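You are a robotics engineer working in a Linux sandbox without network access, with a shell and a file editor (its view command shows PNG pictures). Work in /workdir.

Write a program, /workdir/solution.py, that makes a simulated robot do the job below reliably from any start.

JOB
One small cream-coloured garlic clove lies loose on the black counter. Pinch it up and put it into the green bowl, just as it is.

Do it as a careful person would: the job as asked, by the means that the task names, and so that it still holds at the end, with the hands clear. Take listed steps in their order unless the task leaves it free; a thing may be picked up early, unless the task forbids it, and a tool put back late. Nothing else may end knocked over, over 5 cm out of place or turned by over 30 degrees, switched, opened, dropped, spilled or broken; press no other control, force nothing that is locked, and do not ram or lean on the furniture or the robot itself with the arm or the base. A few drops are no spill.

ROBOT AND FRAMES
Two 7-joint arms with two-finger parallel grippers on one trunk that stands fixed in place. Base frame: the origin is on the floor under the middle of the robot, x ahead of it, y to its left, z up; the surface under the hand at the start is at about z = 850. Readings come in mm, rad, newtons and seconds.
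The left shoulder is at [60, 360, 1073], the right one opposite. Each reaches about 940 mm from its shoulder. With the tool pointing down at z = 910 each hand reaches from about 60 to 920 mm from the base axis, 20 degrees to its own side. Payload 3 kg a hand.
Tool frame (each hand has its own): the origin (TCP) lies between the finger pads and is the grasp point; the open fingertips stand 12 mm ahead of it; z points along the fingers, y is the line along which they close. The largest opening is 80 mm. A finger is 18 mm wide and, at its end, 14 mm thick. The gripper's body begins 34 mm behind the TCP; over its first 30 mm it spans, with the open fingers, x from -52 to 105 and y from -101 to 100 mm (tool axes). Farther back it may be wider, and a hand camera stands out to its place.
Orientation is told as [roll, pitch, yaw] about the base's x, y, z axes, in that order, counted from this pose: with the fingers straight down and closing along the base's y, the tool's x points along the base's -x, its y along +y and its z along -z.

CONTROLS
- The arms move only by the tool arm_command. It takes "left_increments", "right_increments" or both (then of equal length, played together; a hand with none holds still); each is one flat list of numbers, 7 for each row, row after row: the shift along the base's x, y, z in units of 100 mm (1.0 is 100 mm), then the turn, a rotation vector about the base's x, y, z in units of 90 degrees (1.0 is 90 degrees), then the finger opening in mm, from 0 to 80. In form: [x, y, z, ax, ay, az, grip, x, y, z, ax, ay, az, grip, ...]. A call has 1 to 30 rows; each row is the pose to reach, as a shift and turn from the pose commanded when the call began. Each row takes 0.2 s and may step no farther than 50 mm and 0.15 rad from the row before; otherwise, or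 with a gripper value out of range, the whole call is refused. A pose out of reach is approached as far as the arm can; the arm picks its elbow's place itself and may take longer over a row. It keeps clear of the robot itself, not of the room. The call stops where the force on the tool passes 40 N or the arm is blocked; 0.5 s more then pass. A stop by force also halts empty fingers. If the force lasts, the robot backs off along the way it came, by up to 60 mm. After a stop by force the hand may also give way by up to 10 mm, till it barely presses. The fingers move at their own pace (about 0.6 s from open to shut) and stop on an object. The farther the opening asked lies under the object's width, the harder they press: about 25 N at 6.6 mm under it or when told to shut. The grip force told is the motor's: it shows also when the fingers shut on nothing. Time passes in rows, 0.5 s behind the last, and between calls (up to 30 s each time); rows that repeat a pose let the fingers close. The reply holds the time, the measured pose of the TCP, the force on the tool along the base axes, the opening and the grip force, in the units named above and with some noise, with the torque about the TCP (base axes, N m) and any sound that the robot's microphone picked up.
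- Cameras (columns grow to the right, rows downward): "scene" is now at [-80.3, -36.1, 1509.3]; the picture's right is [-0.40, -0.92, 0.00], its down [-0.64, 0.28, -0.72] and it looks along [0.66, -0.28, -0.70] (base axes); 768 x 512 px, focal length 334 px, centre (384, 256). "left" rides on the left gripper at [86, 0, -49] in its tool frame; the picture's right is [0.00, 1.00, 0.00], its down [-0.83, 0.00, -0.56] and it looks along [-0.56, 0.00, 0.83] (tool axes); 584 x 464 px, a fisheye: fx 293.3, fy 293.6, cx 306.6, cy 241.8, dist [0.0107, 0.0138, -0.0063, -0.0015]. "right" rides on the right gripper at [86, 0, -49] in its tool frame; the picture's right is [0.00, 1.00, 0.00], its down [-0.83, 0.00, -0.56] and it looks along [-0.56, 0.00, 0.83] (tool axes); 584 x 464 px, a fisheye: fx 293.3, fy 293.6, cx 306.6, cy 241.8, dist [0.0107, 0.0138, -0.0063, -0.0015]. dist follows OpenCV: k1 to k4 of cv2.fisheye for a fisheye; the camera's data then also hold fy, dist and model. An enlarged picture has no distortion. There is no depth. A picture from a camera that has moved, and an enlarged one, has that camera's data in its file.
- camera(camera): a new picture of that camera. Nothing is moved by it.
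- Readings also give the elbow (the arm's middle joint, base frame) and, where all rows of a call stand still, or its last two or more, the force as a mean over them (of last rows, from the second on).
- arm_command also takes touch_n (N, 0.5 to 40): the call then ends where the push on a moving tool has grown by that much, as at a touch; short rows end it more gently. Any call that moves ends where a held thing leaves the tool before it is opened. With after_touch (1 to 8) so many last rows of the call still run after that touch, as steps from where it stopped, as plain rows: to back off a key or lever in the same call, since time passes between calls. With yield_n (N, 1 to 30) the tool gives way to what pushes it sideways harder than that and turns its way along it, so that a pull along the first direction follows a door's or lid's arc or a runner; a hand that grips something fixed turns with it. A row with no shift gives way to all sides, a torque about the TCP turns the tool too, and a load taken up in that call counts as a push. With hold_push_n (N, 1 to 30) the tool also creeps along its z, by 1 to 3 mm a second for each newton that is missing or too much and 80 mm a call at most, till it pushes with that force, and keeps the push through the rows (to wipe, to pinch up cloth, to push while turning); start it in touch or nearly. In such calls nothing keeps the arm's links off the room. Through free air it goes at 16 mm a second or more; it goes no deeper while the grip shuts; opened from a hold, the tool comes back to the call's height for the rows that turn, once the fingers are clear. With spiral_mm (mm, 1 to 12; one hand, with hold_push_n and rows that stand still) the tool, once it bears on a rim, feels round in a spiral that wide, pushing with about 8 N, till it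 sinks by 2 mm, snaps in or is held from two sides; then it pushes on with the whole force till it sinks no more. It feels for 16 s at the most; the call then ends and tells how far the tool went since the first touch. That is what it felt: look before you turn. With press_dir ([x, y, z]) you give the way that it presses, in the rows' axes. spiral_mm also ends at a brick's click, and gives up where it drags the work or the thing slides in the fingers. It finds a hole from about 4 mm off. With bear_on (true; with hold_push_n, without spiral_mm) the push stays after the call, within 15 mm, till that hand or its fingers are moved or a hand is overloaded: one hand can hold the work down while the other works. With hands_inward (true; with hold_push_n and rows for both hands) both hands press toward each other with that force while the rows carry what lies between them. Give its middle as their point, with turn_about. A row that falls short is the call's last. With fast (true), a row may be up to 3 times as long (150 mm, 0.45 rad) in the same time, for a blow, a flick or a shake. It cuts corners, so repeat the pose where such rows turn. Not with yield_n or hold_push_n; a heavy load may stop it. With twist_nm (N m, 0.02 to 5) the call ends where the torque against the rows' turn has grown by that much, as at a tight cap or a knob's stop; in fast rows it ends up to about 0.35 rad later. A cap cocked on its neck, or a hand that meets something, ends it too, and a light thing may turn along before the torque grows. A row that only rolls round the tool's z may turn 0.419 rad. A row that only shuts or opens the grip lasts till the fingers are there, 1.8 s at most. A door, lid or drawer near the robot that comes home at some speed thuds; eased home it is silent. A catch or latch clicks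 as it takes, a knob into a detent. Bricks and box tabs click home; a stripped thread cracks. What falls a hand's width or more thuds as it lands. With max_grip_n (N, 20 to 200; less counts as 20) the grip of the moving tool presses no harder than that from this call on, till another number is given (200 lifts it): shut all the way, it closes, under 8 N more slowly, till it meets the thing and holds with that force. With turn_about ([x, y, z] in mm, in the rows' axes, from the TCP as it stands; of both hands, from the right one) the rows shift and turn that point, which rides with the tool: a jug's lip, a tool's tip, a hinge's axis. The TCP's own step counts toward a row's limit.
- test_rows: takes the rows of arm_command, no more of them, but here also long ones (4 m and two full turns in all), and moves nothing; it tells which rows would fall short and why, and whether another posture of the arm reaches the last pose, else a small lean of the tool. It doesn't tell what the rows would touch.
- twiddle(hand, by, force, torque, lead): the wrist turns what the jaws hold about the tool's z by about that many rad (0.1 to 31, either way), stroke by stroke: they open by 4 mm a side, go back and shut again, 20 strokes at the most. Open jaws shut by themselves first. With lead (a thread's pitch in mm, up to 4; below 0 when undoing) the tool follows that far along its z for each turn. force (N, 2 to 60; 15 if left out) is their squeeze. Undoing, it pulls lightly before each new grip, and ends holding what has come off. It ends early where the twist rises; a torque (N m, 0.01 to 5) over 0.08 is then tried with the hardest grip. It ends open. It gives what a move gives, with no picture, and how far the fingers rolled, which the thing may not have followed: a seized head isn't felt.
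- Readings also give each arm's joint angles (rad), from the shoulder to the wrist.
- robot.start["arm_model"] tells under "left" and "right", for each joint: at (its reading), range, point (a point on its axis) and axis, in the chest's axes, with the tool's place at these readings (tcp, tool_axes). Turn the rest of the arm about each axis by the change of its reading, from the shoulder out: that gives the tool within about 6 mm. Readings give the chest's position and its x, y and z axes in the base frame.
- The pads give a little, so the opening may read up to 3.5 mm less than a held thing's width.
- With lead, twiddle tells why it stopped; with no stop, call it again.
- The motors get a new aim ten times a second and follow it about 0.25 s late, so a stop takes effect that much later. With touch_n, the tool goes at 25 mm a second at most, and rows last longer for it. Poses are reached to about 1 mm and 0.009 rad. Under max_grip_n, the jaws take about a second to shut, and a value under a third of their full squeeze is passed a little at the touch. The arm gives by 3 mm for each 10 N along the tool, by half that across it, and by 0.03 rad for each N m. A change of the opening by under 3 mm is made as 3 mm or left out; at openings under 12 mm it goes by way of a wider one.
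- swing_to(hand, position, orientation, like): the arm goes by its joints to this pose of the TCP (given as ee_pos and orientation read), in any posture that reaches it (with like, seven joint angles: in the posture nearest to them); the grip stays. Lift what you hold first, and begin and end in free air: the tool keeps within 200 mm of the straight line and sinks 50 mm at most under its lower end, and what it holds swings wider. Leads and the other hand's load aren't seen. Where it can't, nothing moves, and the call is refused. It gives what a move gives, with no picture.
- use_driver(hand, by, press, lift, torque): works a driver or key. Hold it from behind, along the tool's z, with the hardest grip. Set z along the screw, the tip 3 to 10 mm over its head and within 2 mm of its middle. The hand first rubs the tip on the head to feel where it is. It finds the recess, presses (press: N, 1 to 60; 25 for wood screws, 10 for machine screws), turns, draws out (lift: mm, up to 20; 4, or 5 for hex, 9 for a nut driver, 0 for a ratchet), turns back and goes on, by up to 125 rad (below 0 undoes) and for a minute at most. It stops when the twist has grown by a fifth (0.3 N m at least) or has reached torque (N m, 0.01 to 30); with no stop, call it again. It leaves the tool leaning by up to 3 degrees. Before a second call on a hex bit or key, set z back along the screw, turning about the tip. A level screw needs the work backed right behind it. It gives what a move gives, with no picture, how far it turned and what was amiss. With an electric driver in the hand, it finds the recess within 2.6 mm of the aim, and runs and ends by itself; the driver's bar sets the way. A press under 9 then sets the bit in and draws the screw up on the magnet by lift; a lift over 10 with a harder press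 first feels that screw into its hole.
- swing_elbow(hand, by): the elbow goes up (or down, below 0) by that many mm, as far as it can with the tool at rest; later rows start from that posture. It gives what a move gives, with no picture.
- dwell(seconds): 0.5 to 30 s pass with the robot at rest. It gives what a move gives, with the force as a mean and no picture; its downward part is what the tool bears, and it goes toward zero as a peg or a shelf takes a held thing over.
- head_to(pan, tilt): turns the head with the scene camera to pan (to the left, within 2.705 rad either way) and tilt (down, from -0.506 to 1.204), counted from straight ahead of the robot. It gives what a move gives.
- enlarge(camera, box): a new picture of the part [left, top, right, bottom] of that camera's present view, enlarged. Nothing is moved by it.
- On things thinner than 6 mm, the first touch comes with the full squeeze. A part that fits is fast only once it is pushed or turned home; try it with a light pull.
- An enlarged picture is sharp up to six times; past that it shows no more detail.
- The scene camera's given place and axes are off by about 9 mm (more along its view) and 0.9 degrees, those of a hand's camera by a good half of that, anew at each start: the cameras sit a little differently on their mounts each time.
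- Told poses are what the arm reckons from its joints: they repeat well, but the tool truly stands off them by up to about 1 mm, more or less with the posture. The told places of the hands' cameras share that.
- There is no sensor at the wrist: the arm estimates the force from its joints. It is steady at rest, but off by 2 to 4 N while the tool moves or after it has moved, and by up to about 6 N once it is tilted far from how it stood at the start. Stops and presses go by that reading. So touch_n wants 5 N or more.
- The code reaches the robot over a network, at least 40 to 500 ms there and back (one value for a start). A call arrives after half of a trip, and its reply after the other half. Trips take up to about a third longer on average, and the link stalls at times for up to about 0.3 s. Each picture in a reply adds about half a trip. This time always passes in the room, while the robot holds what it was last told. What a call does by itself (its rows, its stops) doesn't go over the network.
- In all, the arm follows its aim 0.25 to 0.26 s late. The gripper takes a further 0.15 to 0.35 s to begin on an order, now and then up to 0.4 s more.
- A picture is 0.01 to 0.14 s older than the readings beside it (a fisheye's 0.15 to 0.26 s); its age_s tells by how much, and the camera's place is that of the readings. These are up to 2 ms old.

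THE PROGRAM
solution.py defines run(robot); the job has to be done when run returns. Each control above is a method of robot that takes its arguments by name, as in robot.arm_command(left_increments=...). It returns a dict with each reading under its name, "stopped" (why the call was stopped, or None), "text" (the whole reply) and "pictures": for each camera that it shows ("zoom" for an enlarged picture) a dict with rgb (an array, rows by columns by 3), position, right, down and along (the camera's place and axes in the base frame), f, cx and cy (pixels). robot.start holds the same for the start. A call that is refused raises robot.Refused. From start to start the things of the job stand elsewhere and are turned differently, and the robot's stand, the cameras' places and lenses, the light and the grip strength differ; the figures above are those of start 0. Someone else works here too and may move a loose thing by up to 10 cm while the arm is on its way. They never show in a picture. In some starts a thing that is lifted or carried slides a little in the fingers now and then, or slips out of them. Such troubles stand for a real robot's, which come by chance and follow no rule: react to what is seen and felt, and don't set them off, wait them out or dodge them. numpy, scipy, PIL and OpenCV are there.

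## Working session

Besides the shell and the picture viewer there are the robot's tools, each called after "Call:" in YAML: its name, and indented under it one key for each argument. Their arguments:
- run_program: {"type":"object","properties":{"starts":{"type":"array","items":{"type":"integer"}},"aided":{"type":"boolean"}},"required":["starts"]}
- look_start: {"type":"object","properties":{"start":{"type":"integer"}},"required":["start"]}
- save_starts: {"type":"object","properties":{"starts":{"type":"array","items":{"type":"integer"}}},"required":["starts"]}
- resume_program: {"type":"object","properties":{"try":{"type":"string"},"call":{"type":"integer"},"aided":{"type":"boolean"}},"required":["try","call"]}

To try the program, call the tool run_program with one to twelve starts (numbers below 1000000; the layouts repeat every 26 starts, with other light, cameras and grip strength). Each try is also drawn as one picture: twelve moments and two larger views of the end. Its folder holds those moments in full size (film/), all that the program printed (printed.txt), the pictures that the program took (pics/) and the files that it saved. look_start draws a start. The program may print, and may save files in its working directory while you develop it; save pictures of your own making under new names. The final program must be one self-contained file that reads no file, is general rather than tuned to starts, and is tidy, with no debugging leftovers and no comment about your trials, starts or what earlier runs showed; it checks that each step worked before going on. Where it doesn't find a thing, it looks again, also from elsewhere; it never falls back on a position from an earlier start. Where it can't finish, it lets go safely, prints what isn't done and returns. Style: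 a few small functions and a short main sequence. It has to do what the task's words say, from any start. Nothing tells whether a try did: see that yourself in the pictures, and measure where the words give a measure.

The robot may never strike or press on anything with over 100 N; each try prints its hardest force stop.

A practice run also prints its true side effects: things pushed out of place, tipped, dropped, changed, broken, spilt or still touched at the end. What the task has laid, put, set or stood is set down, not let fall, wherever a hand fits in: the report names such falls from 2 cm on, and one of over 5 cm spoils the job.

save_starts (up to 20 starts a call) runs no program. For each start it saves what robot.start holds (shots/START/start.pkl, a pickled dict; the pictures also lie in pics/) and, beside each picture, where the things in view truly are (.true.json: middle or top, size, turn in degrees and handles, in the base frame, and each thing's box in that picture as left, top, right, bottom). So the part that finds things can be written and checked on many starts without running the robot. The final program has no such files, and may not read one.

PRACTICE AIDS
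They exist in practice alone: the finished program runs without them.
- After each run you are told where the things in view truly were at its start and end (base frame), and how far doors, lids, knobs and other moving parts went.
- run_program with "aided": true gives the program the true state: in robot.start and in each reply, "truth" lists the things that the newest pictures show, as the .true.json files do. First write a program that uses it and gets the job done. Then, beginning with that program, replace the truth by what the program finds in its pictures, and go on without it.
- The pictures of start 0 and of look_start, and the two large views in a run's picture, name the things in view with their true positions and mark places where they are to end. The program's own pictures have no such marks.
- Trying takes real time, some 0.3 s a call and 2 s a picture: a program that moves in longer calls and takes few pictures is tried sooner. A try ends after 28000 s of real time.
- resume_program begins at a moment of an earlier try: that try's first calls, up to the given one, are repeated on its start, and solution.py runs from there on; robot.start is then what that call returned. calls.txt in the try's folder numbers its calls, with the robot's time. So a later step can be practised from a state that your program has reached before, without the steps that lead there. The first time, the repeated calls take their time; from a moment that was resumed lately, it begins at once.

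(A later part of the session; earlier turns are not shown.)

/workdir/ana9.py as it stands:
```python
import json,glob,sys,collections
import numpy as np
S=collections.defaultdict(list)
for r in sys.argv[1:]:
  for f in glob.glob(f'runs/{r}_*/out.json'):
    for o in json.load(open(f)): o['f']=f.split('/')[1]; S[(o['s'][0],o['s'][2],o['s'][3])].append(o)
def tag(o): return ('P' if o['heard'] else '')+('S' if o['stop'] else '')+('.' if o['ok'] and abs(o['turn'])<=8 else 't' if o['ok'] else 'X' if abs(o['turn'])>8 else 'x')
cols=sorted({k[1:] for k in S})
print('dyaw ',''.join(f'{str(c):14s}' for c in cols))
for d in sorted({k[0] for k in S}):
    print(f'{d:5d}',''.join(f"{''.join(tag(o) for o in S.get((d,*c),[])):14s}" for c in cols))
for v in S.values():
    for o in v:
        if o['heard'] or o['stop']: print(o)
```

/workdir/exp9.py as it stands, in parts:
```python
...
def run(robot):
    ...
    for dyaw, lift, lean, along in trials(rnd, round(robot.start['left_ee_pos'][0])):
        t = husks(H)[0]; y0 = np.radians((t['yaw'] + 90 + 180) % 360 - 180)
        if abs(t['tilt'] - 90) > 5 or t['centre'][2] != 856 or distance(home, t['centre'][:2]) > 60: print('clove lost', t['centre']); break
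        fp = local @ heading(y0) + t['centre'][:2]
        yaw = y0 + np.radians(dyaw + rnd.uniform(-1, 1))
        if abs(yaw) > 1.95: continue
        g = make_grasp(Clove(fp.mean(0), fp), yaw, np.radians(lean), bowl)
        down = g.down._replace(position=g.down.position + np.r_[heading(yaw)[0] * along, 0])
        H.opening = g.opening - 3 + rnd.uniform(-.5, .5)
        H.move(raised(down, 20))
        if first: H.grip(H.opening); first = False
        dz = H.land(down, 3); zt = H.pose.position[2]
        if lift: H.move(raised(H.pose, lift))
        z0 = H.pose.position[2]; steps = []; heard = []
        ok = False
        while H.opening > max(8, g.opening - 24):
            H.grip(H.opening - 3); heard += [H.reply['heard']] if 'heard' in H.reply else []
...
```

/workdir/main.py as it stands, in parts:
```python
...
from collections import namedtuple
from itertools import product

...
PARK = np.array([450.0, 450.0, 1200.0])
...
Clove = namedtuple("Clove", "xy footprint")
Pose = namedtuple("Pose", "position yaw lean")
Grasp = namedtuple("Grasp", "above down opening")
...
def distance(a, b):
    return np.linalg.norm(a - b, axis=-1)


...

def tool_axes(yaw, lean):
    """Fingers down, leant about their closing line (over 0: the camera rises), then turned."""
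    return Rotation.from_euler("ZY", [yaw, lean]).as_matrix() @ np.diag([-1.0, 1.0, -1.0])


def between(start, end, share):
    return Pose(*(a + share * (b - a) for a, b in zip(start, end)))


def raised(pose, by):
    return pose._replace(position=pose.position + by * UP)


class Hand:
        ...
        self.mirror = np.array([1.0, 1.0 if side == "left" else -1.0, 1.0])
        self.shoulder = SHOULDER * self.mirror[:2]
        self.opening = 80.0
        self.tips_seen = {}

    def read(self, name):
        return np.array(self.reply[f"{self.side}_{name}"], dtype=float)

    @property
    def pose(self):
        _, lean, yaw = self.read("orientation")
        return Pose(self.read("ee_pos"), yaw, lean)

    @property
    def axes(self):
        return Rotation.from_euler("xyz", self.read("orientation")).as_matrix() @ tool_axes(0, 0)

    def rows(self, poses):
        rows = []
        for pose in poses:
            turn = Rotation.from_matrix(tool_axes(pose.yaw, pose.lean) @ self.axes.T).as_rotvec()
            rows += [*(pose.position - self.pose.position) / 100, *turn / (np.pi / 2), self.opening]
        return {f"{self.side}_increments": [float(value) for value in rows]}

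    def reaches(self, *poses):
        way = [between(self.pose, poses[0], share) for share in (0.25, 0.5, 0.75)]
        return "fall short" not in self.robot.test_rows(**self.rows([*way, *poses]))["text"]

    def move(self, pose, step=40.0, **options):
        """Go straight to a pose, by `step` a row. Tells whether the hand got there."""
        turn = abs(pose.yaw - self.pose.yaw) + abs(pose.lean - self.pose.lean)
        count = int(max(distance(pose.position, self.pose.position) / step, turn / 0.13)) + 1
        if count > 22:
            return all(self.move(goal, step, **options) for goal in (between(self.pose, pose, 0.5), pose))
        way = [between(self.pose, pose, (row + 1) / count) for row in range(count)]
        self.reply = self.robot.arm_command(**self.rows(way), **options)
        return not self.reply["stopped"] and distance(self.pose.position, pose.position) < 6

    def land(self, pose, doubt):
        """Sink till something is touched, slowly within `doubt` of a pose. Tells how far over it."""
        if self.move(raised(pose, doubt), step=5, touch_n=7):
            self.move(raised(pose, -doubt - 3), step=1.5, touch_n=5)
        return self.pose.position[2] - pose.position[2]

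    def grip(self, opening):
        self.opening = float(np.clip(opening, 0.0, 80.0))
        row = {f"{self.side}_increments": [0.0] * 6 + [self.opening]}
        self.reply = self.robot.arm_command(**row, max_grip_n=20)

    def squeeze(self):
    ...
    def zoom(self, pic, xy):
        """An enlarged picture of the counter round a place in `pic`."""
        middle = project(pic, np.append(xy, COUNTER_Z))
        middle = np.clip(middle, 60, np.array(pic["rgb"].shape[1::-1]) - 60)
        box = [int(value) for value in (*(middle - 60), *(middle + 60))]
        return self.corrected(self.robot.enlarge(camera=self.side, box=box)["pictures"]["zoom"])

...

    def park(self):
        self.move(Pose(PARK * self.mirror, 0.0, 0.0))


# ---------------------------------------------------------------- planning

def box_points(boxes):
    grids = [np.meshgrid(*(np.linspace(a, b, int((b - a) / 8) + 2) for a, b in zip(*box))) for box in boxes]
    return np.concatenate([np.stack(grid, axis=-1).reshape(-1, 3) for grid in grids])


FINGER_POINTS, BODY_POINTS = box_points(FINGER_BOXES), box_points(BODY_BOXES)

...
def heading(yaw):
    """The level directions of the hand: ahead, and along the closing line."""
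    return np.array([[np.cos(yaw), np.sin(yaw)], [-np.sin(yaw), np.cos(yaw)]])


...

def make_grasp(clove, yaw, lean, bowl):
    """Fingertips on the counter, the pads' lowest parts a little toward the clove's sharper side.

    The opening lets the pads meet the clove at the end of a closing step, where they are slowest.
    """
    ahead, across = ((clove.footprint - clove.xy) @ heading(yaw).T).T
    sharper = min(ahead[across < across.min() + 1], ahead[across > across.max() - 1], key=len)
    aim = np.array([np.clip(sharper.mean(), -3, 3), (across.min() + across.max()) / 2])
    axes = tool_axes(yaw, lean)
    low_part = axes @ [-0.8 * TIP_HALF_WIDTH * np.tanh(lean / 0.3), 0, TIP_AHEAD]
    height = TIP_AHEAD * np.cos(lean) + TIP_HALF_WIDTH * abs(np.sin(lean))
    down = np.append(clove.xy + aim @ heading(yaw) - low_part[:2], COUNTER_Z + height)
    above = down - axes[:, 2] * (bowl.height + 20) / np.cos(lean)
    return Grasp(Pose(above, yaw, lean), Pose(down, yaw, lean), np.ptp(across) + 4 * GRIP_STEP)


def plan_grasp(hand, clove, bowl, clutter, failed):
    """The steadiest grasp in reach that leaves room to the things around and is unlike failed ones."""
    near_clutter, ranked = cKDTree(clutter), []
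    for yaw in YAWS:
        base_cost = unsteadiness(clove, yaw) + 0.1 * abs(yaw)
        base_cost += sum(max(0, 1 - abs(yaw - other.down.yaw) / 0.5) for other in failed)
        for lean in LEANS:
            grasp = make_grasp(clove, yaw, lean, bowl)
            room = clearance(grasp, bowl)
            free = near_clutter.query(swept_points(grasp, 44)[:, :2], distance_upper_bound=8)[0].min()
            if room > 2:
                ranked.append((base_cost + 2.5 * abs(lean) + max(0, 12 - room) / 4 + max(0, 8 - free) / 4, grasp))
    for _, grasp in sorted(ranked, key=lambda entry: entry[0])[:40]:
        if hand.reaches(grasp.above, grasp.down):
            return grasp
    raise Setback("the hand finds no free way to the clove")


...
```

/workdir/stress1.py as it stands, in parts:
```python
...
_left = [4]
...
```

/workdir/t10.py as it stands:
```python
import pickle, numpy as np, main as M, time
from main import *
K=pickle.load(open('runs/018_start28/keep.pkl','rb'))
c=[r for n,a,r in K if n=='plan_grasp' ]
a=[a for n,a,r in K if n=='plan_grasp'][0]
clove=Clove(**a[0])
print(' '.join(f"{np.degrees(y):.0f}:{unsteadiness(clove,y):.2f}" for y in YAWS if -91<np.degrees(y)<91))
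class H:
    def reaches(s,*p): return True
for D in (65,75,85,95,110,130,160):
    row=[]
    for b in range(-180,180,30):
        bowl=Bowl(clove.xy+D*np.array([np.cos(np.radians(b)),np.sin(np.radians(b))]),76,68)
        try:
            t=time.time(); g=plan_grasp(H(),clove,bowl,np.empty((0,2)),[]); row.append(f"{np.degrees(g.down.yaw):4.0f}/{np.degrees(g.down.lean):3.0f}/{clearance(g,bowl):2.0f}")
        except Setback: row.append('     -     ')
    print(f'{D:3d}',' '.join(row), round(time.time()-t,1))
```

```bash
cd /workdir && python3 - <<'E'
s=open('main.py').read()
def rep(a,b,n=1):
    global s
    assert s.count(a)==n,(a,s.count(a))
    s=s.replace(a,b)
def block(start,end,new):
    global s
    i=s.index(start); j=s.index(end,i) if end else len(s)
    s=s[:i]+new+s[j:]
rep('Pose = namedtuple("Pose", "position yaw lean")','Pose = namedtuple("Pose", "position yaw lean roll", defaults=[0.0, 0.0, 0.0])')
rep('from itertools import product','from contextlib import suppress\nfrom itertools import product')
block('def tool_axes(','def between(','''def tool_axes(yaw, lean, roll=0.0):
    """Fingers down, leant about their closing line (over 0: the camera rises), then turned."""
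    return Rotation.from_euler("ZYX", [yaw, lean, roll]).as_matrix() @ np.diag([-1.0, 1.0, -1.0])


''')
block('    @property\n    def pose','    def land(','''    @property
    def pose(self):
        return Pose(self.read("ee_pos"), *self.read("orientation")[::-1])

    @property
    def axes(self):
        return tool_axes(*self.pose[1:])

    def rows(self, poses):
        rows = []
        for pose in poses:
            shift = pose.position - self.pose.position
            turn = Rotation.from_matrix(tool_axes(*pose[1:]) @ self.axes.T).as_rotvec()
            rows += [*shift / 100, *turn / (np.pi / 2), self.opening]
        return {f"{self.side}_increments": [float(value) for value in rows]}

    def reaches(self, *poses):
        """Whether the arm can go straight from each of these poses to the next."""
        legs = zip([self.pose, *poses], poses)
        way = [between(start, end, share) for start, end in legs for share in (0.25, 0.5, 0.75, 1)]
        return "fall short" not in self.robot.test_rows(**self.rows(way))["text"]

    def move(self, pose, step=40.0, **options):
        """Go straight to a pose, by `step` a row. Tells whether the hand got there."""
        turn = np.abs(np.subtract(pose[1:], self.pose[1:])).sum()
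        count = int(max(distance(pose.position, self.pose.position) / step, turn / 0.13)) + 1
        if count > 22:
            halfway = between(self.pose, pose, 0.5)
            return self.move(halfway, step, **options) and self.move(pose, step, **options)
        way = [between(self.pose, pose, (row + 1) / count) for row in range(count)]
        self.reply = self.robot.arm_command(**self.rows(way), **options)
        return not self.reply["stopped"] and distance(self.pose.position, pose.position) < 6

''')
block('    def park(','# ---------------------------------------------------------------- planning','''    def park(self):
        """Stand aside. If the arm's posture leaves no straight way, rise and swing there."""
        place = PARK * self.mirror
        if not self.move(Pose(place)):
            self.move(raised(self.pose, 120))
            with suppress(self.robot.Refused):
                self.reply = self.robot.swing_to(
                    hand=self.side, position=place.tolist(), orientation=[0.0, 0.0, 0.0],
                    like=list(self.robot.start[f"{self.side}_joint angles"]))


''')
block('def make_grasp(','    axes = tool_axes(yaw, lean)\n    low_part','''def make_grasp(clove, yaw, lean, bowl):
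    """Fingertips on the counter, with the pads' lowest parts facing the clove's longest section.

    The opening lets the pads meet the clove at the end of a closing step, where they are slowest.
    """
    ahead, across = ((clove.footprint - clove.xy) @ heading(yaw).T).T
    section = max(np.arange(-6, 6.1, 0.5), key=lambda place: np.sum(np.abs(ahead - place) < 4))
    aim = np.array([section, (across.min() + across.max()) / 2])
''')
rep('if hand.reaches(grasp.above, grasp.down):','if hand.reaches(grasp.above, grasp.down, grasp.above, hand.pose):')
open('main.py','w').write(s)
E
cat >> t10.py <<'E'
for y in range(-105,106,15):
    g=make_grasp(clove,np.radians(y),0,bowl); print(y, round((g.down.position[:2]-clove.xy)@heading(np.radians(y))[0],1), end=' | ')
E
python3 t10.py | tail -1; python3 - <<'E'
import pickle
d=pickle.load(open('/workdir/shots/4/start.pkl','rb')); print([k for k in d]); print(d['right_joint angles'])
E
```

```text
-90:0.28 -85:0.16 -80:0.38 -75:0.69 -70:1.02 -65:1.40 -60:1.81 -55:2.09 -50:1.99 -45:1.64 -40:1.55 -35:1.79 -30:2.07 -25:2.31 -20:2.51 -15:2.56 -10:2.57 -5:2.58 0:1.97 5:3.75 10:3.71 15:3.21 20:2.79 25:2.44 30:2.10 35:1.72 40:1.34 45:1.09 50:0.92 55:0.68 60:0.45 65:0.27 70:0.11 75:0.05 80:0.19 85:0.35 90:0.28
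['stopped', 'text', 'time', 'left_ee_pos', 'left_orientation', 'left_ft_force', 'left_ft_torque', 'left_finger_gap', 'left_gripper_force', 'left_joint angles', 'left_elbow', 'right_ee_pos', 'right_orientation', 'right_ft_force', 'right_ft_torque', 'right_finger_gap', 'right_gripper_force', 'right_joint angles', 'right_elbow', 'chest position', 'chest axes', 'head pan, tilt', 'pictures', 'arm_model']
[0.115, -0.3, 0.169, 2.208, 0.052, 1.23, 0.26]Traceback (most recent call last):
  File "/workdir/t10.py", line 15, in <module>
    t=time.time(); g=plan_grasp(H(),clove,bowl,np.empty((0,2)),[]); row.append(f"{np.degrees(g.down.yaw):4.0f}/{np.degrees(g.down.lean):3.0f}/{clearance(g,bowl):2.0f}")
                     ~~~~~~~~~~^^^^^^^^^^^^^^^^^^^^^^^^^^^^^^^^^^^
  File "/workdir/main.py", line 421, in plan_grasp
    if hand.reaches(grasp.above, grasp.down, grasp.above, hand.pose):
                                                          ^^^^^^^^^
AttributeError: 'H' object has no attribute 'pose'
```

```bash
cd /workdir && sed -i 's/^class H:/class H:\n    pose=None/' t10.py && python3 t10.py | tail -1; echo
sed -i 's/H.opening = g.opening - 3 + rnd.uniform(-.5, .5)/H.opening = g.opening - 3/' exp9.py
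cat > t9.py <<'E'
SEED=2
def trials(rnd,key):
    T=[(d,0,l,a) for d in (-105,-90,-75,-60,-40,0,45,60,75,90,105) for l in (-23,23,34,46) for a in (-2,2) if not (l==46 and d in (-105,105))]
    rnd.shuffle(T); return T[:34]
E
cat main.py exp9.py t9.py > solution.py; python3 -c "import solution"
```

```text
-105 0.0 | -90 -2.0 | -75 -1.0 | -60 1.0 | -45 3.0 | -30 4.0 | -15 4.5 | 0 2.5 | 15 0.5 | 30 -2.0 | 45 -3.5 | 60 -1.5 | 75 -0.0 | 90 2.0 | 105 1.0 | 
```

Call:
run_program:
  starts: [0,2,3,5,6,7,8,9,10,11,12,32]
  aided: true

```text
start 0: the program crashed; ended at 6 s after 4 calls; force stops 0; side effects: none; picture: runs/027_start0/film.png
truly, at the start (base frame, mm): bowl middle [548.0, -236.0, 884.0], turned 47.0 degrees; garlic husk middle [467.0, 28.0, 856.0], turned -90.0 degrees; garlic husk middle [467.0, 27.0, 853.0], turned -90.0 degrees; ramekin middle [687.0, 230.0, 873.0], turned -90.0 degrees
truly, at the end (base frame, mm): bowl middle [548.0, -236.0, 884.0], turned 47.0 degrees
Traceback (most recent call last):
  File "solution.py", line 592, in run
    c, pic = search(H, 'clove', seen)
             ~~~~~~^^^^^^^^^^^^^^^^^^
TypeError: search() missing 1 required positional argument: 'look'

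start 2: the program crashed; ended at 6 s after 4 calls; force stops 0; side effects: none; picture: runs/027_start2/film.png
truly, at the start (base frame, mm): bowl middle [493.0, -291.0, 884.0], turned -74.0 degrees; garlic husk middle [417.0, 78.0, 856.0], turned -90.0 degrees; garlic husk middle [417.0, 77.0, 853.0], turned -90.0 degrees; ramekin middle [557.0, 280.0, 873.0], turned -90.0 degrees
truly, at the end (base frame, mm): bowl middle [493.0, -291.0, 884.0], turned -74.0 degrees; ramekin middle [557.0, 280.0, 873.0], turned -90.0 degrees
Traceback (most recent call last):
  File "solution.py", line 592, in run
    c, pic = search(H, 'clove', seen)
             ~~~~~~^^^^^^^^^^^^^^^^^^
TypeError: search() missing 1 required positional argument: 'look'

start 3: the program crashed; ended at 7 s after 4 calls; force stops 0; side effects: none; picture: runs/027_start3/film.png
truly, at the start (base frame, mm): bowl middle [686.0, 137.0, 884.0], turned 23.0 degrees; garlic husk middle [467.0, 78.0, 856.0], turned -90.0 degrees; garlic husk middle [467.0, 77.0, 853.0], turned -90.0 degrees; ramekin middle [530.0, 312.0, 873.0], turned -90.0 degrees
truly, at the end (base frame, mm): bowl middle [686.0, 137.0, 884.0], turned 23.0 degrees; ramekin middle [530.0, 312.0, 873.0], turned -90.0 degrees
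Traceback (most recent call last):
  File "solution.py", line 592, in run
    c, pic = search(H, 'clove', seen)
             ~~~~~~^^^^^^^^^^^^^^^^^^
TypeError: search() missing 1 required positional argument: 'look'

start 5: the program crashed; ended at 6 s after 4 calls; force stops 0; side effects: none; picture: runs/027_start5/film.png
truly, at the start (base frame, mm): bowl middle [696.0, -166.0, 884.0], turned 133.0 degrees; ramekin middle [644.0, 280.0, 873.0], turned -90.0 degrees
truly, at the end (base frame, mm): bowl middle [696.0, -166.0, 884.0], turned 133.0 degrees; ramekin middle [644.0, 280.0, 873.0], turned -90.0 degrees
Traceback (most recent call last):
  File "solution.py", line 592, in run
    c, pic = search(H, 'clove', seen)
             ~~~~~~^^^^^^^^^^^^^^^^^^
TypeError: search() missing 1 required positional argument: 'look'

start 6: the program crashed; ended at 5 s after 4 calls; force stops 0; side effects: none; picture: runs/027_start6/film.png
truly, at the start (base frame, mm): bowl middle [771.0, -110.0, 884.0], turned 85.0 degrees; ramekin middle [596.0, 330.0, 873.0], turned -90.0 degrees; garlic husk middle [417.0, 128.0, 856.0], turned -90.0 degrees; garlic husk middle [417.0, 127.0, 853.0], turned -90.0 degrees
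truly, at the end (base frame, mm): bowl middle [771.0, -110.0, 884.0], turned 85.0 degrees; ramekin middle [596.0, 330.0, 873.0], turned -90.0 degrees; mortar middle [548.0, -762.0, 895.0], turned -90.0 degrees
Traceback (most recent call last):
  File "solution.py", line 592, in run
    c, pic = search(H, 'clove', seen)
             ~~~~~~^^^^^^^^^^^^^^^^^^
TypeError: search() missing 1 required positional argument: 'look'

start 7: the program crashed; ended at 6 s after 4 calls; force stops 0; side effects: none; picture: runs/027_start7/film.png
truly, at the start (base frame, mm): bowl middle [656.0, 116.0, 884.0], turned -150.0 degrees; ramekin middle [426.0, 330.0, 873.0], turned -90.0 degrees; garlic husk middle [417.0, 128.0, 856.0], turned -90.0 degrees; garlic husk middle [417.0, 127.0, 853.0], turned -90.0 degrees
truly, at the end (base frame, mm): bowl middle [656.0, 116.0, 884.0], turned -150.0 degrees; ramekin middle [426.0, 330.0, 873.0], turned -90.0 degrees; mortar middle [548.0, -762.0, 895.0], turned -90.0 degrees
Traceback (most recent call last):
  File "solution.py", line 592, in run
    c, pic = search(H, 'clove', seen)
             ~~~~~~^^^^^^^^^^^^^^^^^^
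TypeError: search() missing 1 required positional argument: 'look'

start 8: the program crashed; ended at 6 s after 4 calls; force stops 0; side effects: none; picture: runs/027_start8/film.png
truly, at the start (base frame, mm): bowl middle [741.0, -126.0, 884.0], turned -41.0 degrees; garlic husk middle [417.0, 128.0, 856.0], turned -90.0 degrees; garlic husk middle [417.0, 127.0, 853.0], turned -90.0 degrees; ramekin middle [679.0, 330.0, 873.0], turned -90.0 degrees
truly, at the end (base frame, mm): bowl middle [741.0, -126.0, 884.0], turned -41.0 degrees; ramekin middle [679.0, 330.0, 873.0], turned -90.0 degrees; mortar middle [548.0, -762.0, 895.0], turned -90.0 degrees
Traceback (most recent call last):
  File "solution.py", line 592, in run
    c, pic = search(H, 'clove', seen)
             ~~~~~~^^^^^^^^^^^^^^^^^^
TypeError: search() missing 1 required positional argument: 'look'

start 9: the program crashed; ended at 5 s after 4 calls; force stops 0; side effects: none; picture: runs/027_start9/film.png
truly, at the start (base frame, mm): bowl middle [607.0, -165.0, 884.0], turned -13.0 degrees; garlic husk middle [417.0, 28.0, 856.0], turned -90.0 degrees; garlic husk middle [417.0, 27.0, 853.0], turned -90.0 degrees; ramekin middle [480.0, 381.0, 873.0], turned -90.0 degrees
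truly, at the end (base frame, mm): bowl middle [607.0, -165.0, 884.0], turned -13.0 degrees; ramekin middle [480.0, 381.0, 873.0], turned -90.0 degrees
Traceback (most recent call last):
  File "solution.py", line 592, in run
    c, pic = search(H, 'clove', seen)
             ~~~~~~^^^^^^^^^^^^^^^^^^
TypeError: search() missing 1 required positional argument: 'look'

start 10: the program crashed; ended at 5 s after 4 calls; force stops 0; side effects: none; picture: runs/027_start10/film.png
truly, at the start (base frame, mm): bowl middle [600.0, -73.0, 884.0], turned 146.0 degrees; ramekin middle [563.0, 280.0, 873.0], turned -90.0 degrees; garlic husk middle [417.0, 78.0, 856.0], turned -90.0 degrees; garlic husk middle [417.0, 77.0, 853.0], turned -90.0 degrees
truly, at the end (base frame, mm): bowl middle [600.0, -73.0, 884.0], turned 146.0 degrees; ramekin middle [563.0, 280.0, 873.0], turned -90.0 degrees
Traceback (most recent call last):
  File "solution.py", line 592, in run
    c, pic = search(H, 'clove', seen)
             ~~~~~~^^^^^^^^^^^^^^^^^^
TypeError: search() missing 1 required positional argument: 'look'

start 11: the program crashed; ended at 6 s after 4 calls; force stops 0; side effects: none; picture: runs/027_start11/film.png
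truly, at the start (base frame, mm): bowl middle [402.0, -204.0, 884.0], turned 37.0 degrees; ramekin middle [480.0, 249.0, 873.0], turned -90.0 degrees; garlic husk middle [417.0, 78.0, 856.0], turned -90.0 degrees; garlic husk middle [417.0, 77.0, 853.0], turned -90.0 degrees
truly, at the end (base frame, mm): bowl middle [402.0, -204.0, 884.0], turned 37.0 degrees; ramekin middle [480.0, 249.0, 873.0], turned -90.0 degrees
Traceback (most recent call last):
  File "solution.py", line 592, in run
    c, pic = search(H, 'clove', seen)
             ~~~~~~^^^^^^^^^^^^^^^^^^
TypeError: search() missing 1 required positional argument: 'look'

start 12: the program crashed; ended at 7 s after 4 calls; force stops 0; side effects: none; picture: runs/027_start12/film.png
truly, at the start (base frame, mm): bowl middle [744.0, -224.0, 884.0], turned 167.0 degrees; garlic husk middle [417.0, 28.0, 856.0], turned -90.0 degrees; garlic husk middle [417.0, 27.0, 853.0], turned -90.0 degrees; ramekin middle [546.0, 230.0, 873.0], turned -90.0 degrees
truly, at the end (base frame, mm): bowl middle [744.0, -224.0, 884.0], turned 167.0 degrees; ramekin middle [546.0, 230.0, 873.0], turned -90.0 degrees
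Traceback (most recent call last):
  File "solution.py", line 592, in run
    c, pic = search(H, 'clove', seen)
             ~~~~~~^^^^^^^^^^^^^^^^^^
TypeError: search() missing 1 required positional argument: 'look'

start 32: the program crashed; ended at 7 s after 4 calls; force stops 0; side effects: none; picture: runs/027_start32/film.png
truly, at the start (base frame, mm): bowl middle [771.0, -110.0, 884.0], turned 85.0 degrees; ramekin middle [596.0, 330.0, 873.0], turned -90.0 degrees; garlic husk middle [417.0, 128.0, 856.0], turned -90.0 degrees; garlic husk middle [417.0, 127.0, 853.0], turned -90.0 degrees
truly, at the end (base frame, mm): bowl middle [771.0, -110.0, 884.0], turned 85.0 degrees; ramekin middle [596.0, 330.0, 873.0], turned -90.0 degrees; mortar middle [548.0, -762.0, 895.0], turned -90.0 degrees
Traceback (most recent call last):
  File "solution.py", line 592, in run
    c, pic = search(H, 'clove', seen)
             ~~~~~~^^^^^^^^^^^^^^^^^^
TypeError: search() missing 1 required positional argument: 'look'
```

```bash
cd /workdir && python3 ana9.py 027
```

```text
dyaw  
```

```bash
cd /workdir && sed -i 's/np.abs(ahead - place) < 4/np.abs(ahead - place) < 3/' main.py && python3 t10.py | tail -1; echo
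sed -i "s/c, pic = search(H, 'clove', seen)/c, pic = locate_clove(H, Bowl(seen['bowl'], 76, 68), seen)/" exp9.py
cat main.py exp9.py t9.py > solution.py; python3 -c "import solution"
```

```text
-105 -0.5 | -90 -3.0 | -75 -1.5 | -60 1.0 | -45 2.5 | -30 4.5 | -15 4.5 | 0 3.0 | 15 0.5 | 30 -2.0 | 45 -3.5 | 60 -2.0 | 75 0.5 | 90 3.0 | 105 1.5 | 
```

Call:
run_program:
  starts: [0,2,3,5,6,7,8,9,10,11,12,32]
  aided: true

```text
start 0: the program ran to its end; ended at 570 s after 358 calls; force stops 0; side effects: none; picture: runs/028_start0/film.png
truly, at the start (base frame, mm): bowl middle [548.0, -236.0, 884.0], turned 47.0 degrees; garlic husk middle [467.0, 28.0, 856.0], turned -90.0 degrees; garlic husk middle [467.0, 27.0, 853.0], turned -90.0 degrees; ramekin middle [687.0, 230.0, 873.0], turned -90.0 degrees
truly, at the end (base frame, mm): bowl middle [548.0, -236.0, 884.0], turned 47.0 degrees; garlic husk middle [447.0, 33.0, 856.0], turned -83.0 degrees; garlic husk middle [447.0, 32.0, 853.0], turned -83.0 degrees; ramekin middle [687.0, 230.0, 873.0], turned -90.0 degrees
33 pinches 0 stops 8 not ok

start 2: the program ran to its end; ended at 576 s after 367 calls; force stops 0; side effects: none; picture: runs/028_start2/film.png
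truly, at the start (base frame, mm): bowl middle [493.0, -291.0, 884.0], turned -74.0 degrees; garlic husk middle [417.0, 78.0, 856.0], turned -90.0 degrees; garlic husk middle [417.0, 77.0, 853.0], turned -90.0 degrees; ramekin middle [557.0, 280.0, 873.0], turned -90.0 degrees
truly, at the end (base frame, mm): bowl middle [493.0, -291.0, 884.0], turned -74.0 degrees; garlic husk middle [395.0, 109.0, 856.0], turned -98.0 degrees; garlic husk middle [395.0, 108.0, 853.0], turned -98.0 degrees; ramekin middle [557.0, 280.0, 873.0], turned -90.0 degrees
34 pinches 2 stops 8 not ok

start 3: the program ran to its end; ended at 513 s after 333 calls; force stops 1, the hardest at 40 N; side effects: none; picture: runs/028_start3/film.png
truly, at the start (base frame, mm): bowl middle [686.0, 137.0, 884.0], turned 23.0 degrees; garlic husk middle [467.0, 78.0, 856.0], turned -90.0 degrees; garlic husk middle [467.0, 77.0, 853.0], turned -90.0 degrees; ramekin middle [530.0, 312.0, 873.0], turned -90.0 degrees
truly, at the end (base frame, mm): bowl middle [686.0, 137.0, 884.0], turned 23.0 degrees; garlic husk middle [448.0, 86.0, 856.0], turned -123.0 degrees; garlic husk middle [448.0, 85.0, 853.0], turned -123.0 degrees; ramekin middle [530.0, 312.0, 873.0], turned -90.0 degrees
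31 pinches 1 stops 10 not ok

start 5: the program ran to its end; ended at 506 s after 311 calls; force stops 1, the hardest at 40 N; side effects: none; picture: runs/028_start5/film.png
truly, at the start (base frame, mm): bowl middle [696.0, -166.0, 884.0], turned 133.0 degrees; ramekin middle [644.0, 280.0, 873.0], turned -90.0 degrees
truly, at the end (base frame, mm): bowl middle [696.0, -166.0, 884.0], turned 133.0 degrees; garlic husk middle [379.0, 113.0, 856.0], turned -95.0 degrees; garlic husk middle [379.0, 112.0, 853.0], turned -96.0 degrees; ramekin middle [644.0, 280.0, 873.0], turned -90.0 degrees
HEARD ['pop'] [-90, 0, 46, -2]
28 pinches 1 stops 7 not ok

start 6: the program ran to its end; ended at 544 s after 364 calls; force stops 2, the hardest at 40 N; side effects: none; picture: runs/028_start6/film.png
truly, at the start (base frame, mm): bowl middle [771.0, -110.0, 884.0], turned 85.0 degrees; ramekin middle [596.0, 330.0, 873.0], turned -90.0 degrees; garlic husk middle [417.0, 128.0, 856.0], turned -90.0 degrees; garlic husk middle [417.0, 127.0, 853.0], turned -90.0 degrees
truly, at the end (base frame, mm): bowl middle [771.0, -110.0, 884.0], turned 85.0 degrees; garlic husk middle [378.0, 188.0, 856.0], turned 55.0 degrees; garlic husk middle [379.0, 189.0, 853.0], turned 55.0 degrees; ramekin middle [596.0, 330.0, 873.0], turned -90.0 degrees
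34 pinches 2 stops 5 not ok

start 7: the program ran to its end; ended at 518 s after 349 calls; force stops 0; side effects: none; picture: runs/028_start7/film.png
truly, at the start (base frame, mm): bowl middle [656.0, 116.0, 884.0], turned -150.0 degrees; ramekin middle [426.0, 330.0, 873.0], turned -90.0 degrees; garlic husk middle [417.0, 128.0, 856.0], turned -90.0 degrees; garlic husk middle [417.0, 127.0, 853.0], turned -90.0 degrees
truly, at the end (base frame, mm): bowl middle [656.0, 116.0, 884.0], turned -150.0 degrees; garlic husk middle [380.0, 142.0, 856.0], turned -121.0 degrees; garlic husk middle [380.0, 141.0, 853.0], turned -121.0 degrees; ramekin middle [426.0, 330.0, 873.0], turned -90.0 degrees
33 pinches 1 stops 8 not ok

start 8: the program ran to its end; ended at 625 s after 365 calls; force stops 0; side effects: none; picture: runs/028_start8/film.png
truly, at the start (base frame, mm): bowl middle [741.0, -126.0, 884.0], turned -41.0 degrees; garlic husk middle [417.0, 128.0, 856.0], turned -90.0 degrees; garlic husk middle [417.0, 127.0, 853.0], turned -90.0 degrees; ramekin middle [679.0, 330.0, 873.0], turned -90.0 degrees
truly, at the end (base frame, mm): bowl middle [741.0, -126.0, 884.0], turned -41.0 degrees; garlic husk middle [386.0, 146.0, 856.0], turned -71.0 degrees; garlic husk middle [387.0, 146.0, 853.0], turned -71.0 degrees; ramekin middle [679.0, 330.0, 873.0], turned -90.0 degrees
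33 pinches 0 stops 8 not ok

start 9: the program ran to its end; ended at 476 s after 320 calls; force stops 2, the hardest at 40 N; side effects: none; picture: runs/028_start9/film.png
truly, at the start (base frame, mm): bowl middle [607.0, -165.0, 884.0], turned -13.0 degrees; garlic husk middle [417.0, 28.0, 856.0], turned -90.0 degrees; garlic husk middle [417.0, 27.0, 853.0], turned -90.0 degrees; ramekin middle [480.0, 381.0, 873.0], turned -90.0 degrees
truly, at the end (base frame, mm): bowl middle [607.0, -165.0, 884.0], turned -13.0 degrees; garlic husk middle [395.0, 49.0, 856.0], turned -87.0 degrees; garlic husk middle [395.0, 48.0, 853.0], turned -87.0 degrees; ramekin middle [480.0, 381.0, 873.0], turned -90.0 degrees
30 pinches 1 stops 8 not ok

start 10: the program ran to its end; ended at 121 s after 83 calls; force stops 0; side effects: none; picture: runs/028_start10/film.png
truly, at the start (base frame, mm): bowl middle [600.0, -73.0, 884.0], turned 146.0 degrees; ramekin middle [563.0, 280.0, 873.0], turned -90.0 degrees; garlic husk middle [417.0, 78.0, 856.0], turned -90.0 degrees; garlic husk middle [417.0, 77.0, 853.0], turned -90.0 degrees
truly, at the end (base frame, mm): bowl middle [600.0, -73.0, 884.0], turned 146.0 degrees; garlic husk middle [379.0, 143.0, 856.0], turned 54.0 degrees; garlic husk middle [379.0, 144.0, 853.0], turned 54.0 degrees; ramekin middle [563.0, 280.0, 873.0], turned -90.0 degrees
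clove lost [379.0, 143.0, 856.0]
7 pinches 0 stops 3 not ok

start 11: the program ran to its end; ended at 270 s after 180 calls; force stops 0; side effects: none; picture: runs/028_start11/film.png
truly, at the start (base frame, mm): bowl middle [402.0, -204.0, 884.0], turned 37.0 degrees; ramekin middle [480.0, 249.0, 873.0], turned -90.0 degrees; garlic husk middle [417.0, 78.0, 856.0], turned -90.0 degrees; garlic husk middle [417.0, 77.0, 853.0], turned -90.0 degrees
truly, at the end (base frame, mm): bowl middle [402.0, -204.0, 884.0], turned 37.0 degrees; garlic husk middle [430.0, 147.0, 856.0], turned -127.0 degrees; garlic husk middle [430.0, 146.0, 853.0], turned -127.0 degrees; ramekin middle [480.0, 249.0, 873.0], turned -90.0 degrees
clove lost [430.0, 147.0, 856.0]
15 pinches 0 stops 3 not ok

start 12: the program ran to its end; ended at 175 s after 114 calls; force stops 2, the hardest at 40 N; side effects: clove husk a came off; clove husk b came off; clove husk b is still touched; clove husk b was dropped, not set down; clove was dropped, not set down; garlic clove was let fall 7 cm into its place; picture: runs/028_start12/film.png
truly, at the start (base frame, mm): bowl middle [744.0, -224.0, 884.0], turned 167.0 degrees; garlic husk middle [417.0, 28.0, 856.0], turned -90.0 degrees; garlic husk middle [417.0, 27.0, 853.0], turned -90.0 degrees; ramekin middle [546.0, 230.0, 873.0], turned -90.0 degrees
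truly, at the end (base frame, mm): garlic clove middle [432.0, 306.0, 855.0], turned 128.0 degrees; bowl middle [744.0, -224.0, 884.0], turned 167.0 degrees; garlic husk middle [320.0, 208.0, 853.0], turned -131.0 degrees; ramekin middle [546.0, 230.0, 873.0], turned -90.0 degrees
HEARD ['pop, pop, thud, thud, thud'] [-40, 0, 46, 2]
9 pinches 1 stops 4 not ok

start 32: the program ran to its end; ended at 662 s after 359 calls; force stops 0; side effects: none; picture: runs/028_start32/film.png
truly, at the start (base frame, mm): bowl middle [771.0, -110.0, 884.0], turned 85.0 degrees; ramekin middle [596.0, 330.0, 873.0], turned -90.0 degrees; garlic husk middle [417.0, 128.0, 856.0], turned -90.0 degrees; garlic husk middle [417.0, 127.0, 853.0], turned -90.0 degrees
truly, at the end (base frame, mm): bowl middle [771.0, -110.0, 884.0], turned 85.0 degrees; garlic husk middle [414.0, 127.0, 856.0], turned -107.0 degrees; garlic husk middle [413.0, 126.0, 853.0], turned -107.0 degrees; ramekin middle [596.0, 330.0, 873.0], turned -90.0 degrees
33 pinches 0 stops 8 not ok
```

```bash
cd /workdir && python3 ana9.py 028 | cut -c1-420
```

```text
dyaw  (-23, -2)     (-23, 2)      (23, -2)      (23, 2)       (34, -2)      (34, 2)       (46, -2)      (46, 2)       
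 -105 x.xx          .x            ....          .             ....          .                                         
  -90 ......        X.t.t.        .....         x.x           .             tx            .P.....       .XXSX         
  -75 .tX.X.        ..            ..t..         ....          t..           ......        ..                          
  -60 SXXXXX        ..            ....X..       ...           ....          ....          ...           ......        
  -40 XX            Xt            tt            ..x...        tX            ..            xSXXt         .x.PSXt       
    0 ........      .             ......        .....         ......        .             ..            .......       
   45 SxXSX         ttt.tt        .XXX          XXXXXX        xxX.x         XXX           .t.           XX            
   60 ...           ....          xtXX.t        xSxSxx.Xx     .             XXXX          ....          XX            
   75 ....          ......        ..X           ....          X.X....       .....         ....          X.            
   90 xx            ....          t.Xt.         .....         Xt            ....          Sxt.          .....         
  105 ....          xxtx          ..            .X.           ...           X.X.                                      
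{'s': [60, 0, 23, 2], 'dz': 1.2, 'z0': 865.8, 'up': 0.0, 'ok': False, 'W': 27.2, 'turn': 3, 'heard': [], 'stop': 'stopped in row 1 (right hand): the force on the tool passed its limit at 40 N (the reading', 'steps': [[30.2, 30.2, 0.0, 0.0, [-0.4, 1.6, 2.4]], [27.2, 27.3, 0.2, 0.0, [-0.3, 1.7, 2.4]], [24.2, 24.1, 0.0, 0.6, [-1.1, 0.1, 2.4]]], 'ori': [0.0, 0.401, 1.034], 'husks': [[[466.0, 77.0, 856.0], -88.0, 90], [[4
{'s': [60, 0, 23, 2], 'dz': -0.1, 'z0': 864.5, 'up': 0.0, 'ok': False, 'W': 26.8, 'turn': 3, 'heard': [], 'stop': 'stopped in row 1 (right hand): the force on the tool passed its limit at 40 N (the reading', 'steps': [[29.8, 29.8, 0.1, 0.0, [-1.8, 0.3, 0.2]], [26.8, 26.7, 0.0, 0.1, [-2.1, 0.6, 0.7]], [23.8, 23.6, 0.5, 1.1, [-2.0, -0.1, 1.4]]], 'ori': [0.002, 0.407, 1.039], 'husks': [[[395.0, 49.0, 856.0], -87.0, 90],
{'s': [-40, 0, 46, 2], 'dz': 0.7, 'z0': 865.5, 'up': 0.0, 'ok': False, 'W': 20.6, 'turn': -34, 'heard': ['pop, pop, thud, thud, thud'], 'stop': 'stopped in row 1 (right hand): the force on the tool passed its limit at 40 N (the reading', 'steps': [[20.6, 21.0, 0.2, 0.0, [3.2, 0.1, 2.2]], [17.6, 18.2, 0.0, 0.0, [3.2, 0.1, 1.9]], [14.6, 15.0, 0.4, 0.0, [3.9, -0.9, 2.1]]], 'ori': [0.0, 0.805, -0.822], 'husks': [[[320.0,
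{'s': [-90, 0, 46, -2], 'dz': 0.7, 'z0': 865.5, 'up': 0.0, 'ok': True, 'W': 26.5, 'turn': 0, 'heard': ['pop'], 'stop': None, 'steps': [[29.5, 29.1, 0.1, 0.1, [0.3, -1.0, 0.3]], [26.5, 27.3, 2.7, 0.1, [0.1, -0.9, 0.5]], [23.5, 27.3, 10.7, 0.2, [0.1, -0.9, 0.3]]], 'ori': [0.007, 0.807, -1.65], 'husks': [[[379.0, 113.0, 856.0], -95.0, 90], [[379.0, 112.0, 853.0], -96.0, 90]], 'f': '028_start5'}
{'s': [-60, 0, -23, -2], 'dz': -0.4, 'z0': 864.2, 'up': 0.0, 'ok': False, 'W': 23.8, 'turn': -31, 'heard': [], 'stop': 'stopped in row 1 (right hand): the held thing left the tool; the commanded pose is now the', 'steps': [[23.8, 23.4, 0.0, 0.0, [0.7, 0.0, 0.1]], [20.8, 23.4, 10.2, 0.0, [0.7, 0.0, 0.0]], [17.8, 15.7, 0.2, 0.7, [0.3, 0.4, 2.8]]], 'ori': [-0.004, -0.402, -1.063], 'husks': [[[380.0, 142.0, 856.0], -121.
{'s': [45, 0, -23, -2], 'dz': 0.9, 'z0': 865.5, 'up': 0.0, 'ok': False, 'W': 25.0, 'turn': 3, 'heard': [], 'stop': 'stopped in row 1 (right hand): the force on the tool passed its limit at 40 N (the reading', 'steps': [[31.0, 30.9, 0.0, 0.0, [0.2, -0.9, 0.4]], [28.0, 28.1, 0.1, 0.0, [-0.4, -1.3, 0.7]], [25.0, 25.0, 0.3, -0.1, [-0.1, -0.8, 0.1]]], 'ori': [-0.002, -0.396, 0.778], 'husks': [[[417.0, 78.0, 856.0], -86.0,
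{'s': [45, 0, -23, -2], 'dz': 0.2, 'z0': 864.8, 'up': 0.0, 'ok': False, 'W': 25.3, 'turn': 86, 'heard': [], 'stop': 'stopped in row 1 (right hand): the held thing left the tool; the commanded pose is now the', 'steps': [[22.3, 22.4, 1.5, 0.1, [1.6, -0.1, 0.2]], [19.3, 22.0, 9.9, 0.2, [1.6, -0.3, 0.3]], [16.3, 14.0, 0.0, 0.5, [1.2, -0.1, 0.9]]], 'ori': [0.0, -0.403, 0.189], 'husks': [[[416.0, 94.0, 856.0], -36.0, 90],
{'s': [-90, 0, 46, 2], 'dz': 0.1, 'z0': 864.9, 'up': 0.0, 'ok': False, 'W': 26.8, 'turn': -25, 'heard': [], 'stop': 'stopped in row 1 (right hand): the held thing left the tool; the commanded pose is now the', 'steps': [[26.8, 27.0, 0.1, 0.1, [0.3, -1.5, 1.9]], [23.8, 23.6, 3.1, 0.4, [0.2, -1.8, 2.7]], [20.8, 19.2, 0.9, 0.4, [0.1, -1.7, 1.8]]], 'ori': [0.0, 0.81, -1.723], 'husks': [[[411.0, 89.0, 856.0], -123.0, 90],
{'s': [-40, 0, 46, -2], 'dz': -0.1, 'z0': 864.7, 'up': 0.0, 'ok': False, 'W': 20.6, 'turn': -26, 'heard': [], 'stop': 'stopped in row 1 (right hand): the force on the tool passed its limit at 40 N (the reading', 'steps': [[20.6, 20.0, 0.1, 0.0, [-2.8, 2.3, 1.8]], [17.6, 17.2, 0.0, 0.0, [-2.5, 1.9, 1.6]], [14.6, 14.7, 2.8, 0.2, [-1.5, 1.9, 2.4]]], 'ori': [0.0, 0.805, -0.698], 'husks': [[[418.0, 124.0, 856.0], -118.0, 
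{'s': [90, 0, 46, -2], 'dz': 0.1, 'z0': 864.9, 'up': 0.0, 'ok': False, 'W': 26.7, 'turn': -8, 'heard': [], 'stop': 'stopped in row 1 (right hand): the force on the tool passed its limit at 40 N (the reading', 'steps': [[29.7, 30.1, 0.1, 0.1, [-2.1, 0.5, 0.0]], [26.7, 27.3, 0.2, 0.1, [-2.2, 0.5, -0.6]], [23.7, 24.2, 0.2, 0.8, [-1.6, 0.5, -0.4]]], 'ori': [-0.009, 0.804, 1.597], 'husks': [[[400.0, 121.0, 856.0], -96.0, 
```

```bash
cd /workdir && cat > t11.py <<'E'
import pickle, glob, json, re, numpy as np
from main import *
np.set_printoptions(precision=1, suppress=True, linewidth=200)
C={0:(467,28),1:(417,28),2:(417,78),3:(467,78),4:(467,28),5:(417,78),6:(417,128),7:(417,128),8:(417,128),9:(417,28),10:(417,78),11:(417,78),12:(417,28)}
B={0:(548,-236),1:(406,-134),2:(493,-291),3:(686,137),4:(536,-36),5:(696,-166),6:(771,-110),7:(656,116),8:(741,-126),9:(607,-165),10:(600,-73),11:(402,-204),12:(744,-224)}
E=[]
for d in sorted(glob.glob('runs/018_*')+glob.glob('runs/026_*'),key=lambda s:(int(s.split('start')[1]),s)):
    s=int(d.split('start')[1]); K=pickle.load(open(d+'/keep.pkl','rb'))
    i=[k for k,(n,a,r) in enumerate(K) if n=='plan_grasp'][0]
    fp=K[i][1][0]['footprint']; c=np.array(C[s%26]); b=K[i][1][1]
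    zs=[a[0] for n,a,r in K[:i] if n=='find_clove_near']
    z=zs[-1]
    raw=json.load(open(sorted(glob.glob(d+'/pics/*zoom.json'))[0]))
    corr=np.array(z['position'])-raw['position']
    _,_,V=np.linalg.svd(fp-fp.mean(0),full_matrices=False)
    side='l' if glob.glob(d+'/pics/00[89]_left.png') else 'r'
    e=[*((fp.min(0)+fp.max(0))/2-c+[0,1])]
    E.append(e)
    hov=[r for n,a,r in K[i:] if n=='find_clove_near'][0]
    print(f"{d[5:]:12s} {side} boxerr {np.array(e)} size {np.ptp(fp,axis=0)} bowlerr {b['xy']-B[s%26]} R {b['radius']:.1f} corr {corr} nadir {np.array(z['position'][:2])-c} pca {np.degrees(np.arctan(V[0,1]/V[0,0])):.0f} hover {hov and hov['xy']-fp.mean(0)}")
print(np.mean(E,0),np.std(E,0))
E
python3 t11.py
```

```text
026_start0   r boxerr [0.3 1. ] size [26.5 15. ] bowlerr [-0.2 -0.5] R 75.8 corr [ 0.1  0.4 -7.4] nadir [14.6 -0. ] pca -9 hover [-0.5 -0.8]
026_start1   r boxerr [-0.3  0.2] size [26.8 15. ] bowlerr [-1.9 -1.7] R 75.9 corr [ 3.6  0.6 -0.5] nadir [ 6.6 -0.4] pca -9 hover [-0.2  2.2]
026_start2   r boxerr [0.2 0.6] size [26.8 15. ] bowlerr [-0.4 -0.3] R 76.1 corr [-4.6 -6.6 -5.4] nadir [ 0.2 -0. ] pca -8 hover [ 0.8 -1.2]
026_start3   l boxerr [-0.2  0.8] size [26.5 15. ] bowlerr [-0.8 -0.9] R 75.9 corr [0.5 0.8 1.8] nadir [0.8 9.2] pca -9 hover [ 0.8 -1.6]
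018_start4   r boxerr [-1.   1.3] size [26.8 15. ] bowlerr [-2.  -0.1] R 76.3 corr [-5.2 -4.1  6. ] nadir [ 2.1 -5.7] pca -8 hover [ 1.8 -1.2]
026_start4   r boxerr [-0.7  2.7] size [27.2 14. ] bowlerr [-2.1  0.5] R 76.1 corr [-4.9 -3.5  5.7] nadir [-23.2  20.9] pca -2 hover [ 1.7 -2.5]
026_start7   l boxerr [0.  2.6] size [26.5 15. ] bowlerr [-0.7  0.5] R 75.9 corr [2.3 8.4 6.3] nadir [6.  7.6] pca -9 hover [-2.  -2.8]
026_start9   r boxerr [-0.4  1.5] size [26.8 15.2] bowlerr [-1.2 -0.2] R 75.9 corr [-4.9  5.3  3.4] nadir [-6.6 19.2] pca -9 hover [ 1.  -2.1]
018_start10  r boxerr [-0.8  0.9] size [26.8 15. ] bowlerr [-1.5 -1.5] R 75.7 corr [-3.8  2.5 -0. ] nadir [ -6.2 -12.2] pca -8 hover [ 0.9 -1.9]
026_start10  r boxerr [-0.5  0.1] size [26.8 15. ] bowlerr [-1.7 -0.2] R 75.6 corr [-3.3  2.3 -0.3] nadir [ -7.4 -13.2] pca -9 hover [ 0.9 -0.9]
026_start11  r boxerr [-1.4  0.5] size [27.  15.2] bowlerr [-2.7 -0.6] R 76.0 corr [ 3.2 -3.4 -8.6] nadir [20.6  2.8] pca -8 hover [ 2.1 -2.3]
018_start27  r boxerr [1.  0.9] size [26.8 15.2] bowlerr [0.6 0.7] R 76.2 corr [2.2 0.6 0.9] nadir [11.4 12.9] pca -9 hover [-0.9 -0.6]
026_start27  r boxerr [0.4 2.2] size [26.5 15. ] bowlerr [0.2 0.2] R 76.2 corr [ 1.5  1.5 -0.1] nadir [11.5 13.6] pca -10 hover [ 1.3 -1.1]
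018_start28  r boxerr [-2.   1.1] size [26.8 15.2] bowlerr [-3.1 -0.2] R 76.2 corr [ 0.1  0.6 16.2] nadir [14.4 10. ] pca -9 hover [ 2.  -3.4]
018_start29  l boxerr [-0.4  0.6] size [26.5 15. ] bowlerr [-1.6 -0.5] R 75.6 corr [-2.3  0.8  2.9] nadir [ 6.3 -3.1] pca -9 hover [ 0.5 -1.4]
018_start30  r boxerr [-1.6 -0.4] size [26.8 15. ] bowlerr [-2.8 -0.9] R 76.2 corr [-4.   1.2  2.5] nadir [  4.2 -18.2] pca -8 hover [ 3. -1.]
026_start30  r boxerr [-1.6  1.2] size [27. 15.] bowlerr [-3.  -0.4] R 75.6 corr [-3.9  2.1  0.9] nadir [-20.   20.3] pca -9 hover [ 1.4 -1.2]
018_start31  r boxerr [-0.5  0.3] size [26.8 15. ] bowlerr [-2.1  0.1] R 75.6 corr [ 1.  -2.1  3.5] nadir [ 7.3 22.1] pca -9 hover [ 0.9 -1.9]
018_start32  r boxerr [-0.9  2.1] size [26.8 15. ] bowlerr [-3.2  0.1] R 75.9 corr [-0.   0.6 -1.2] nadir [-3.5  2.1] pca -9 hover [-0.6 -3. ]
018_start33  l boxerr [-0.8  1.3] size [27. 15.] bowlerr [-0.6 -0.1] R 76.0 corr [-6.   0.4 -3.6] nadir [-7.8  4.5] pca -9 hover [ 0.5 -1.9]
018_start34  r boxerr [-0.3  1.7] size [26.2 15. ] bowlerr [-1.9  1.5] R 75.7 corr [-3.2 -1.9  3.9] nadir [18.  -6.7] pca -10 hover [-0.8 -3.6]
026_start35  r boxerr [-0.   0.8] size [26.5 15. ] bowlerr [-0.9  0.4] R 75.9 corr [-2.6 -1.   3.3] nadir [-0.4  0.6] pca -8 hover [-0.  -1.5]
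018_start37  r boxerr [-0.7  1. ] size [26.5 15. ] bowlerr [-2.6 -1.3] R 75.8 corr [-0.1 -3.5  0.4] nadir [ 9.7 -1.3] pca -10 hover [ 0.7 -1.2]
018_start38  r boxerr [-1.3  1.5] size [27.  15.2] bowlerr [-0.8  1. ] R 76.4 corr [-2.2  0.2  5.1] nadir [-0.8  3.1] pca -8 hover [-0.5 -3.9]
[-0.6  1.1] [0.7 0.8]
```

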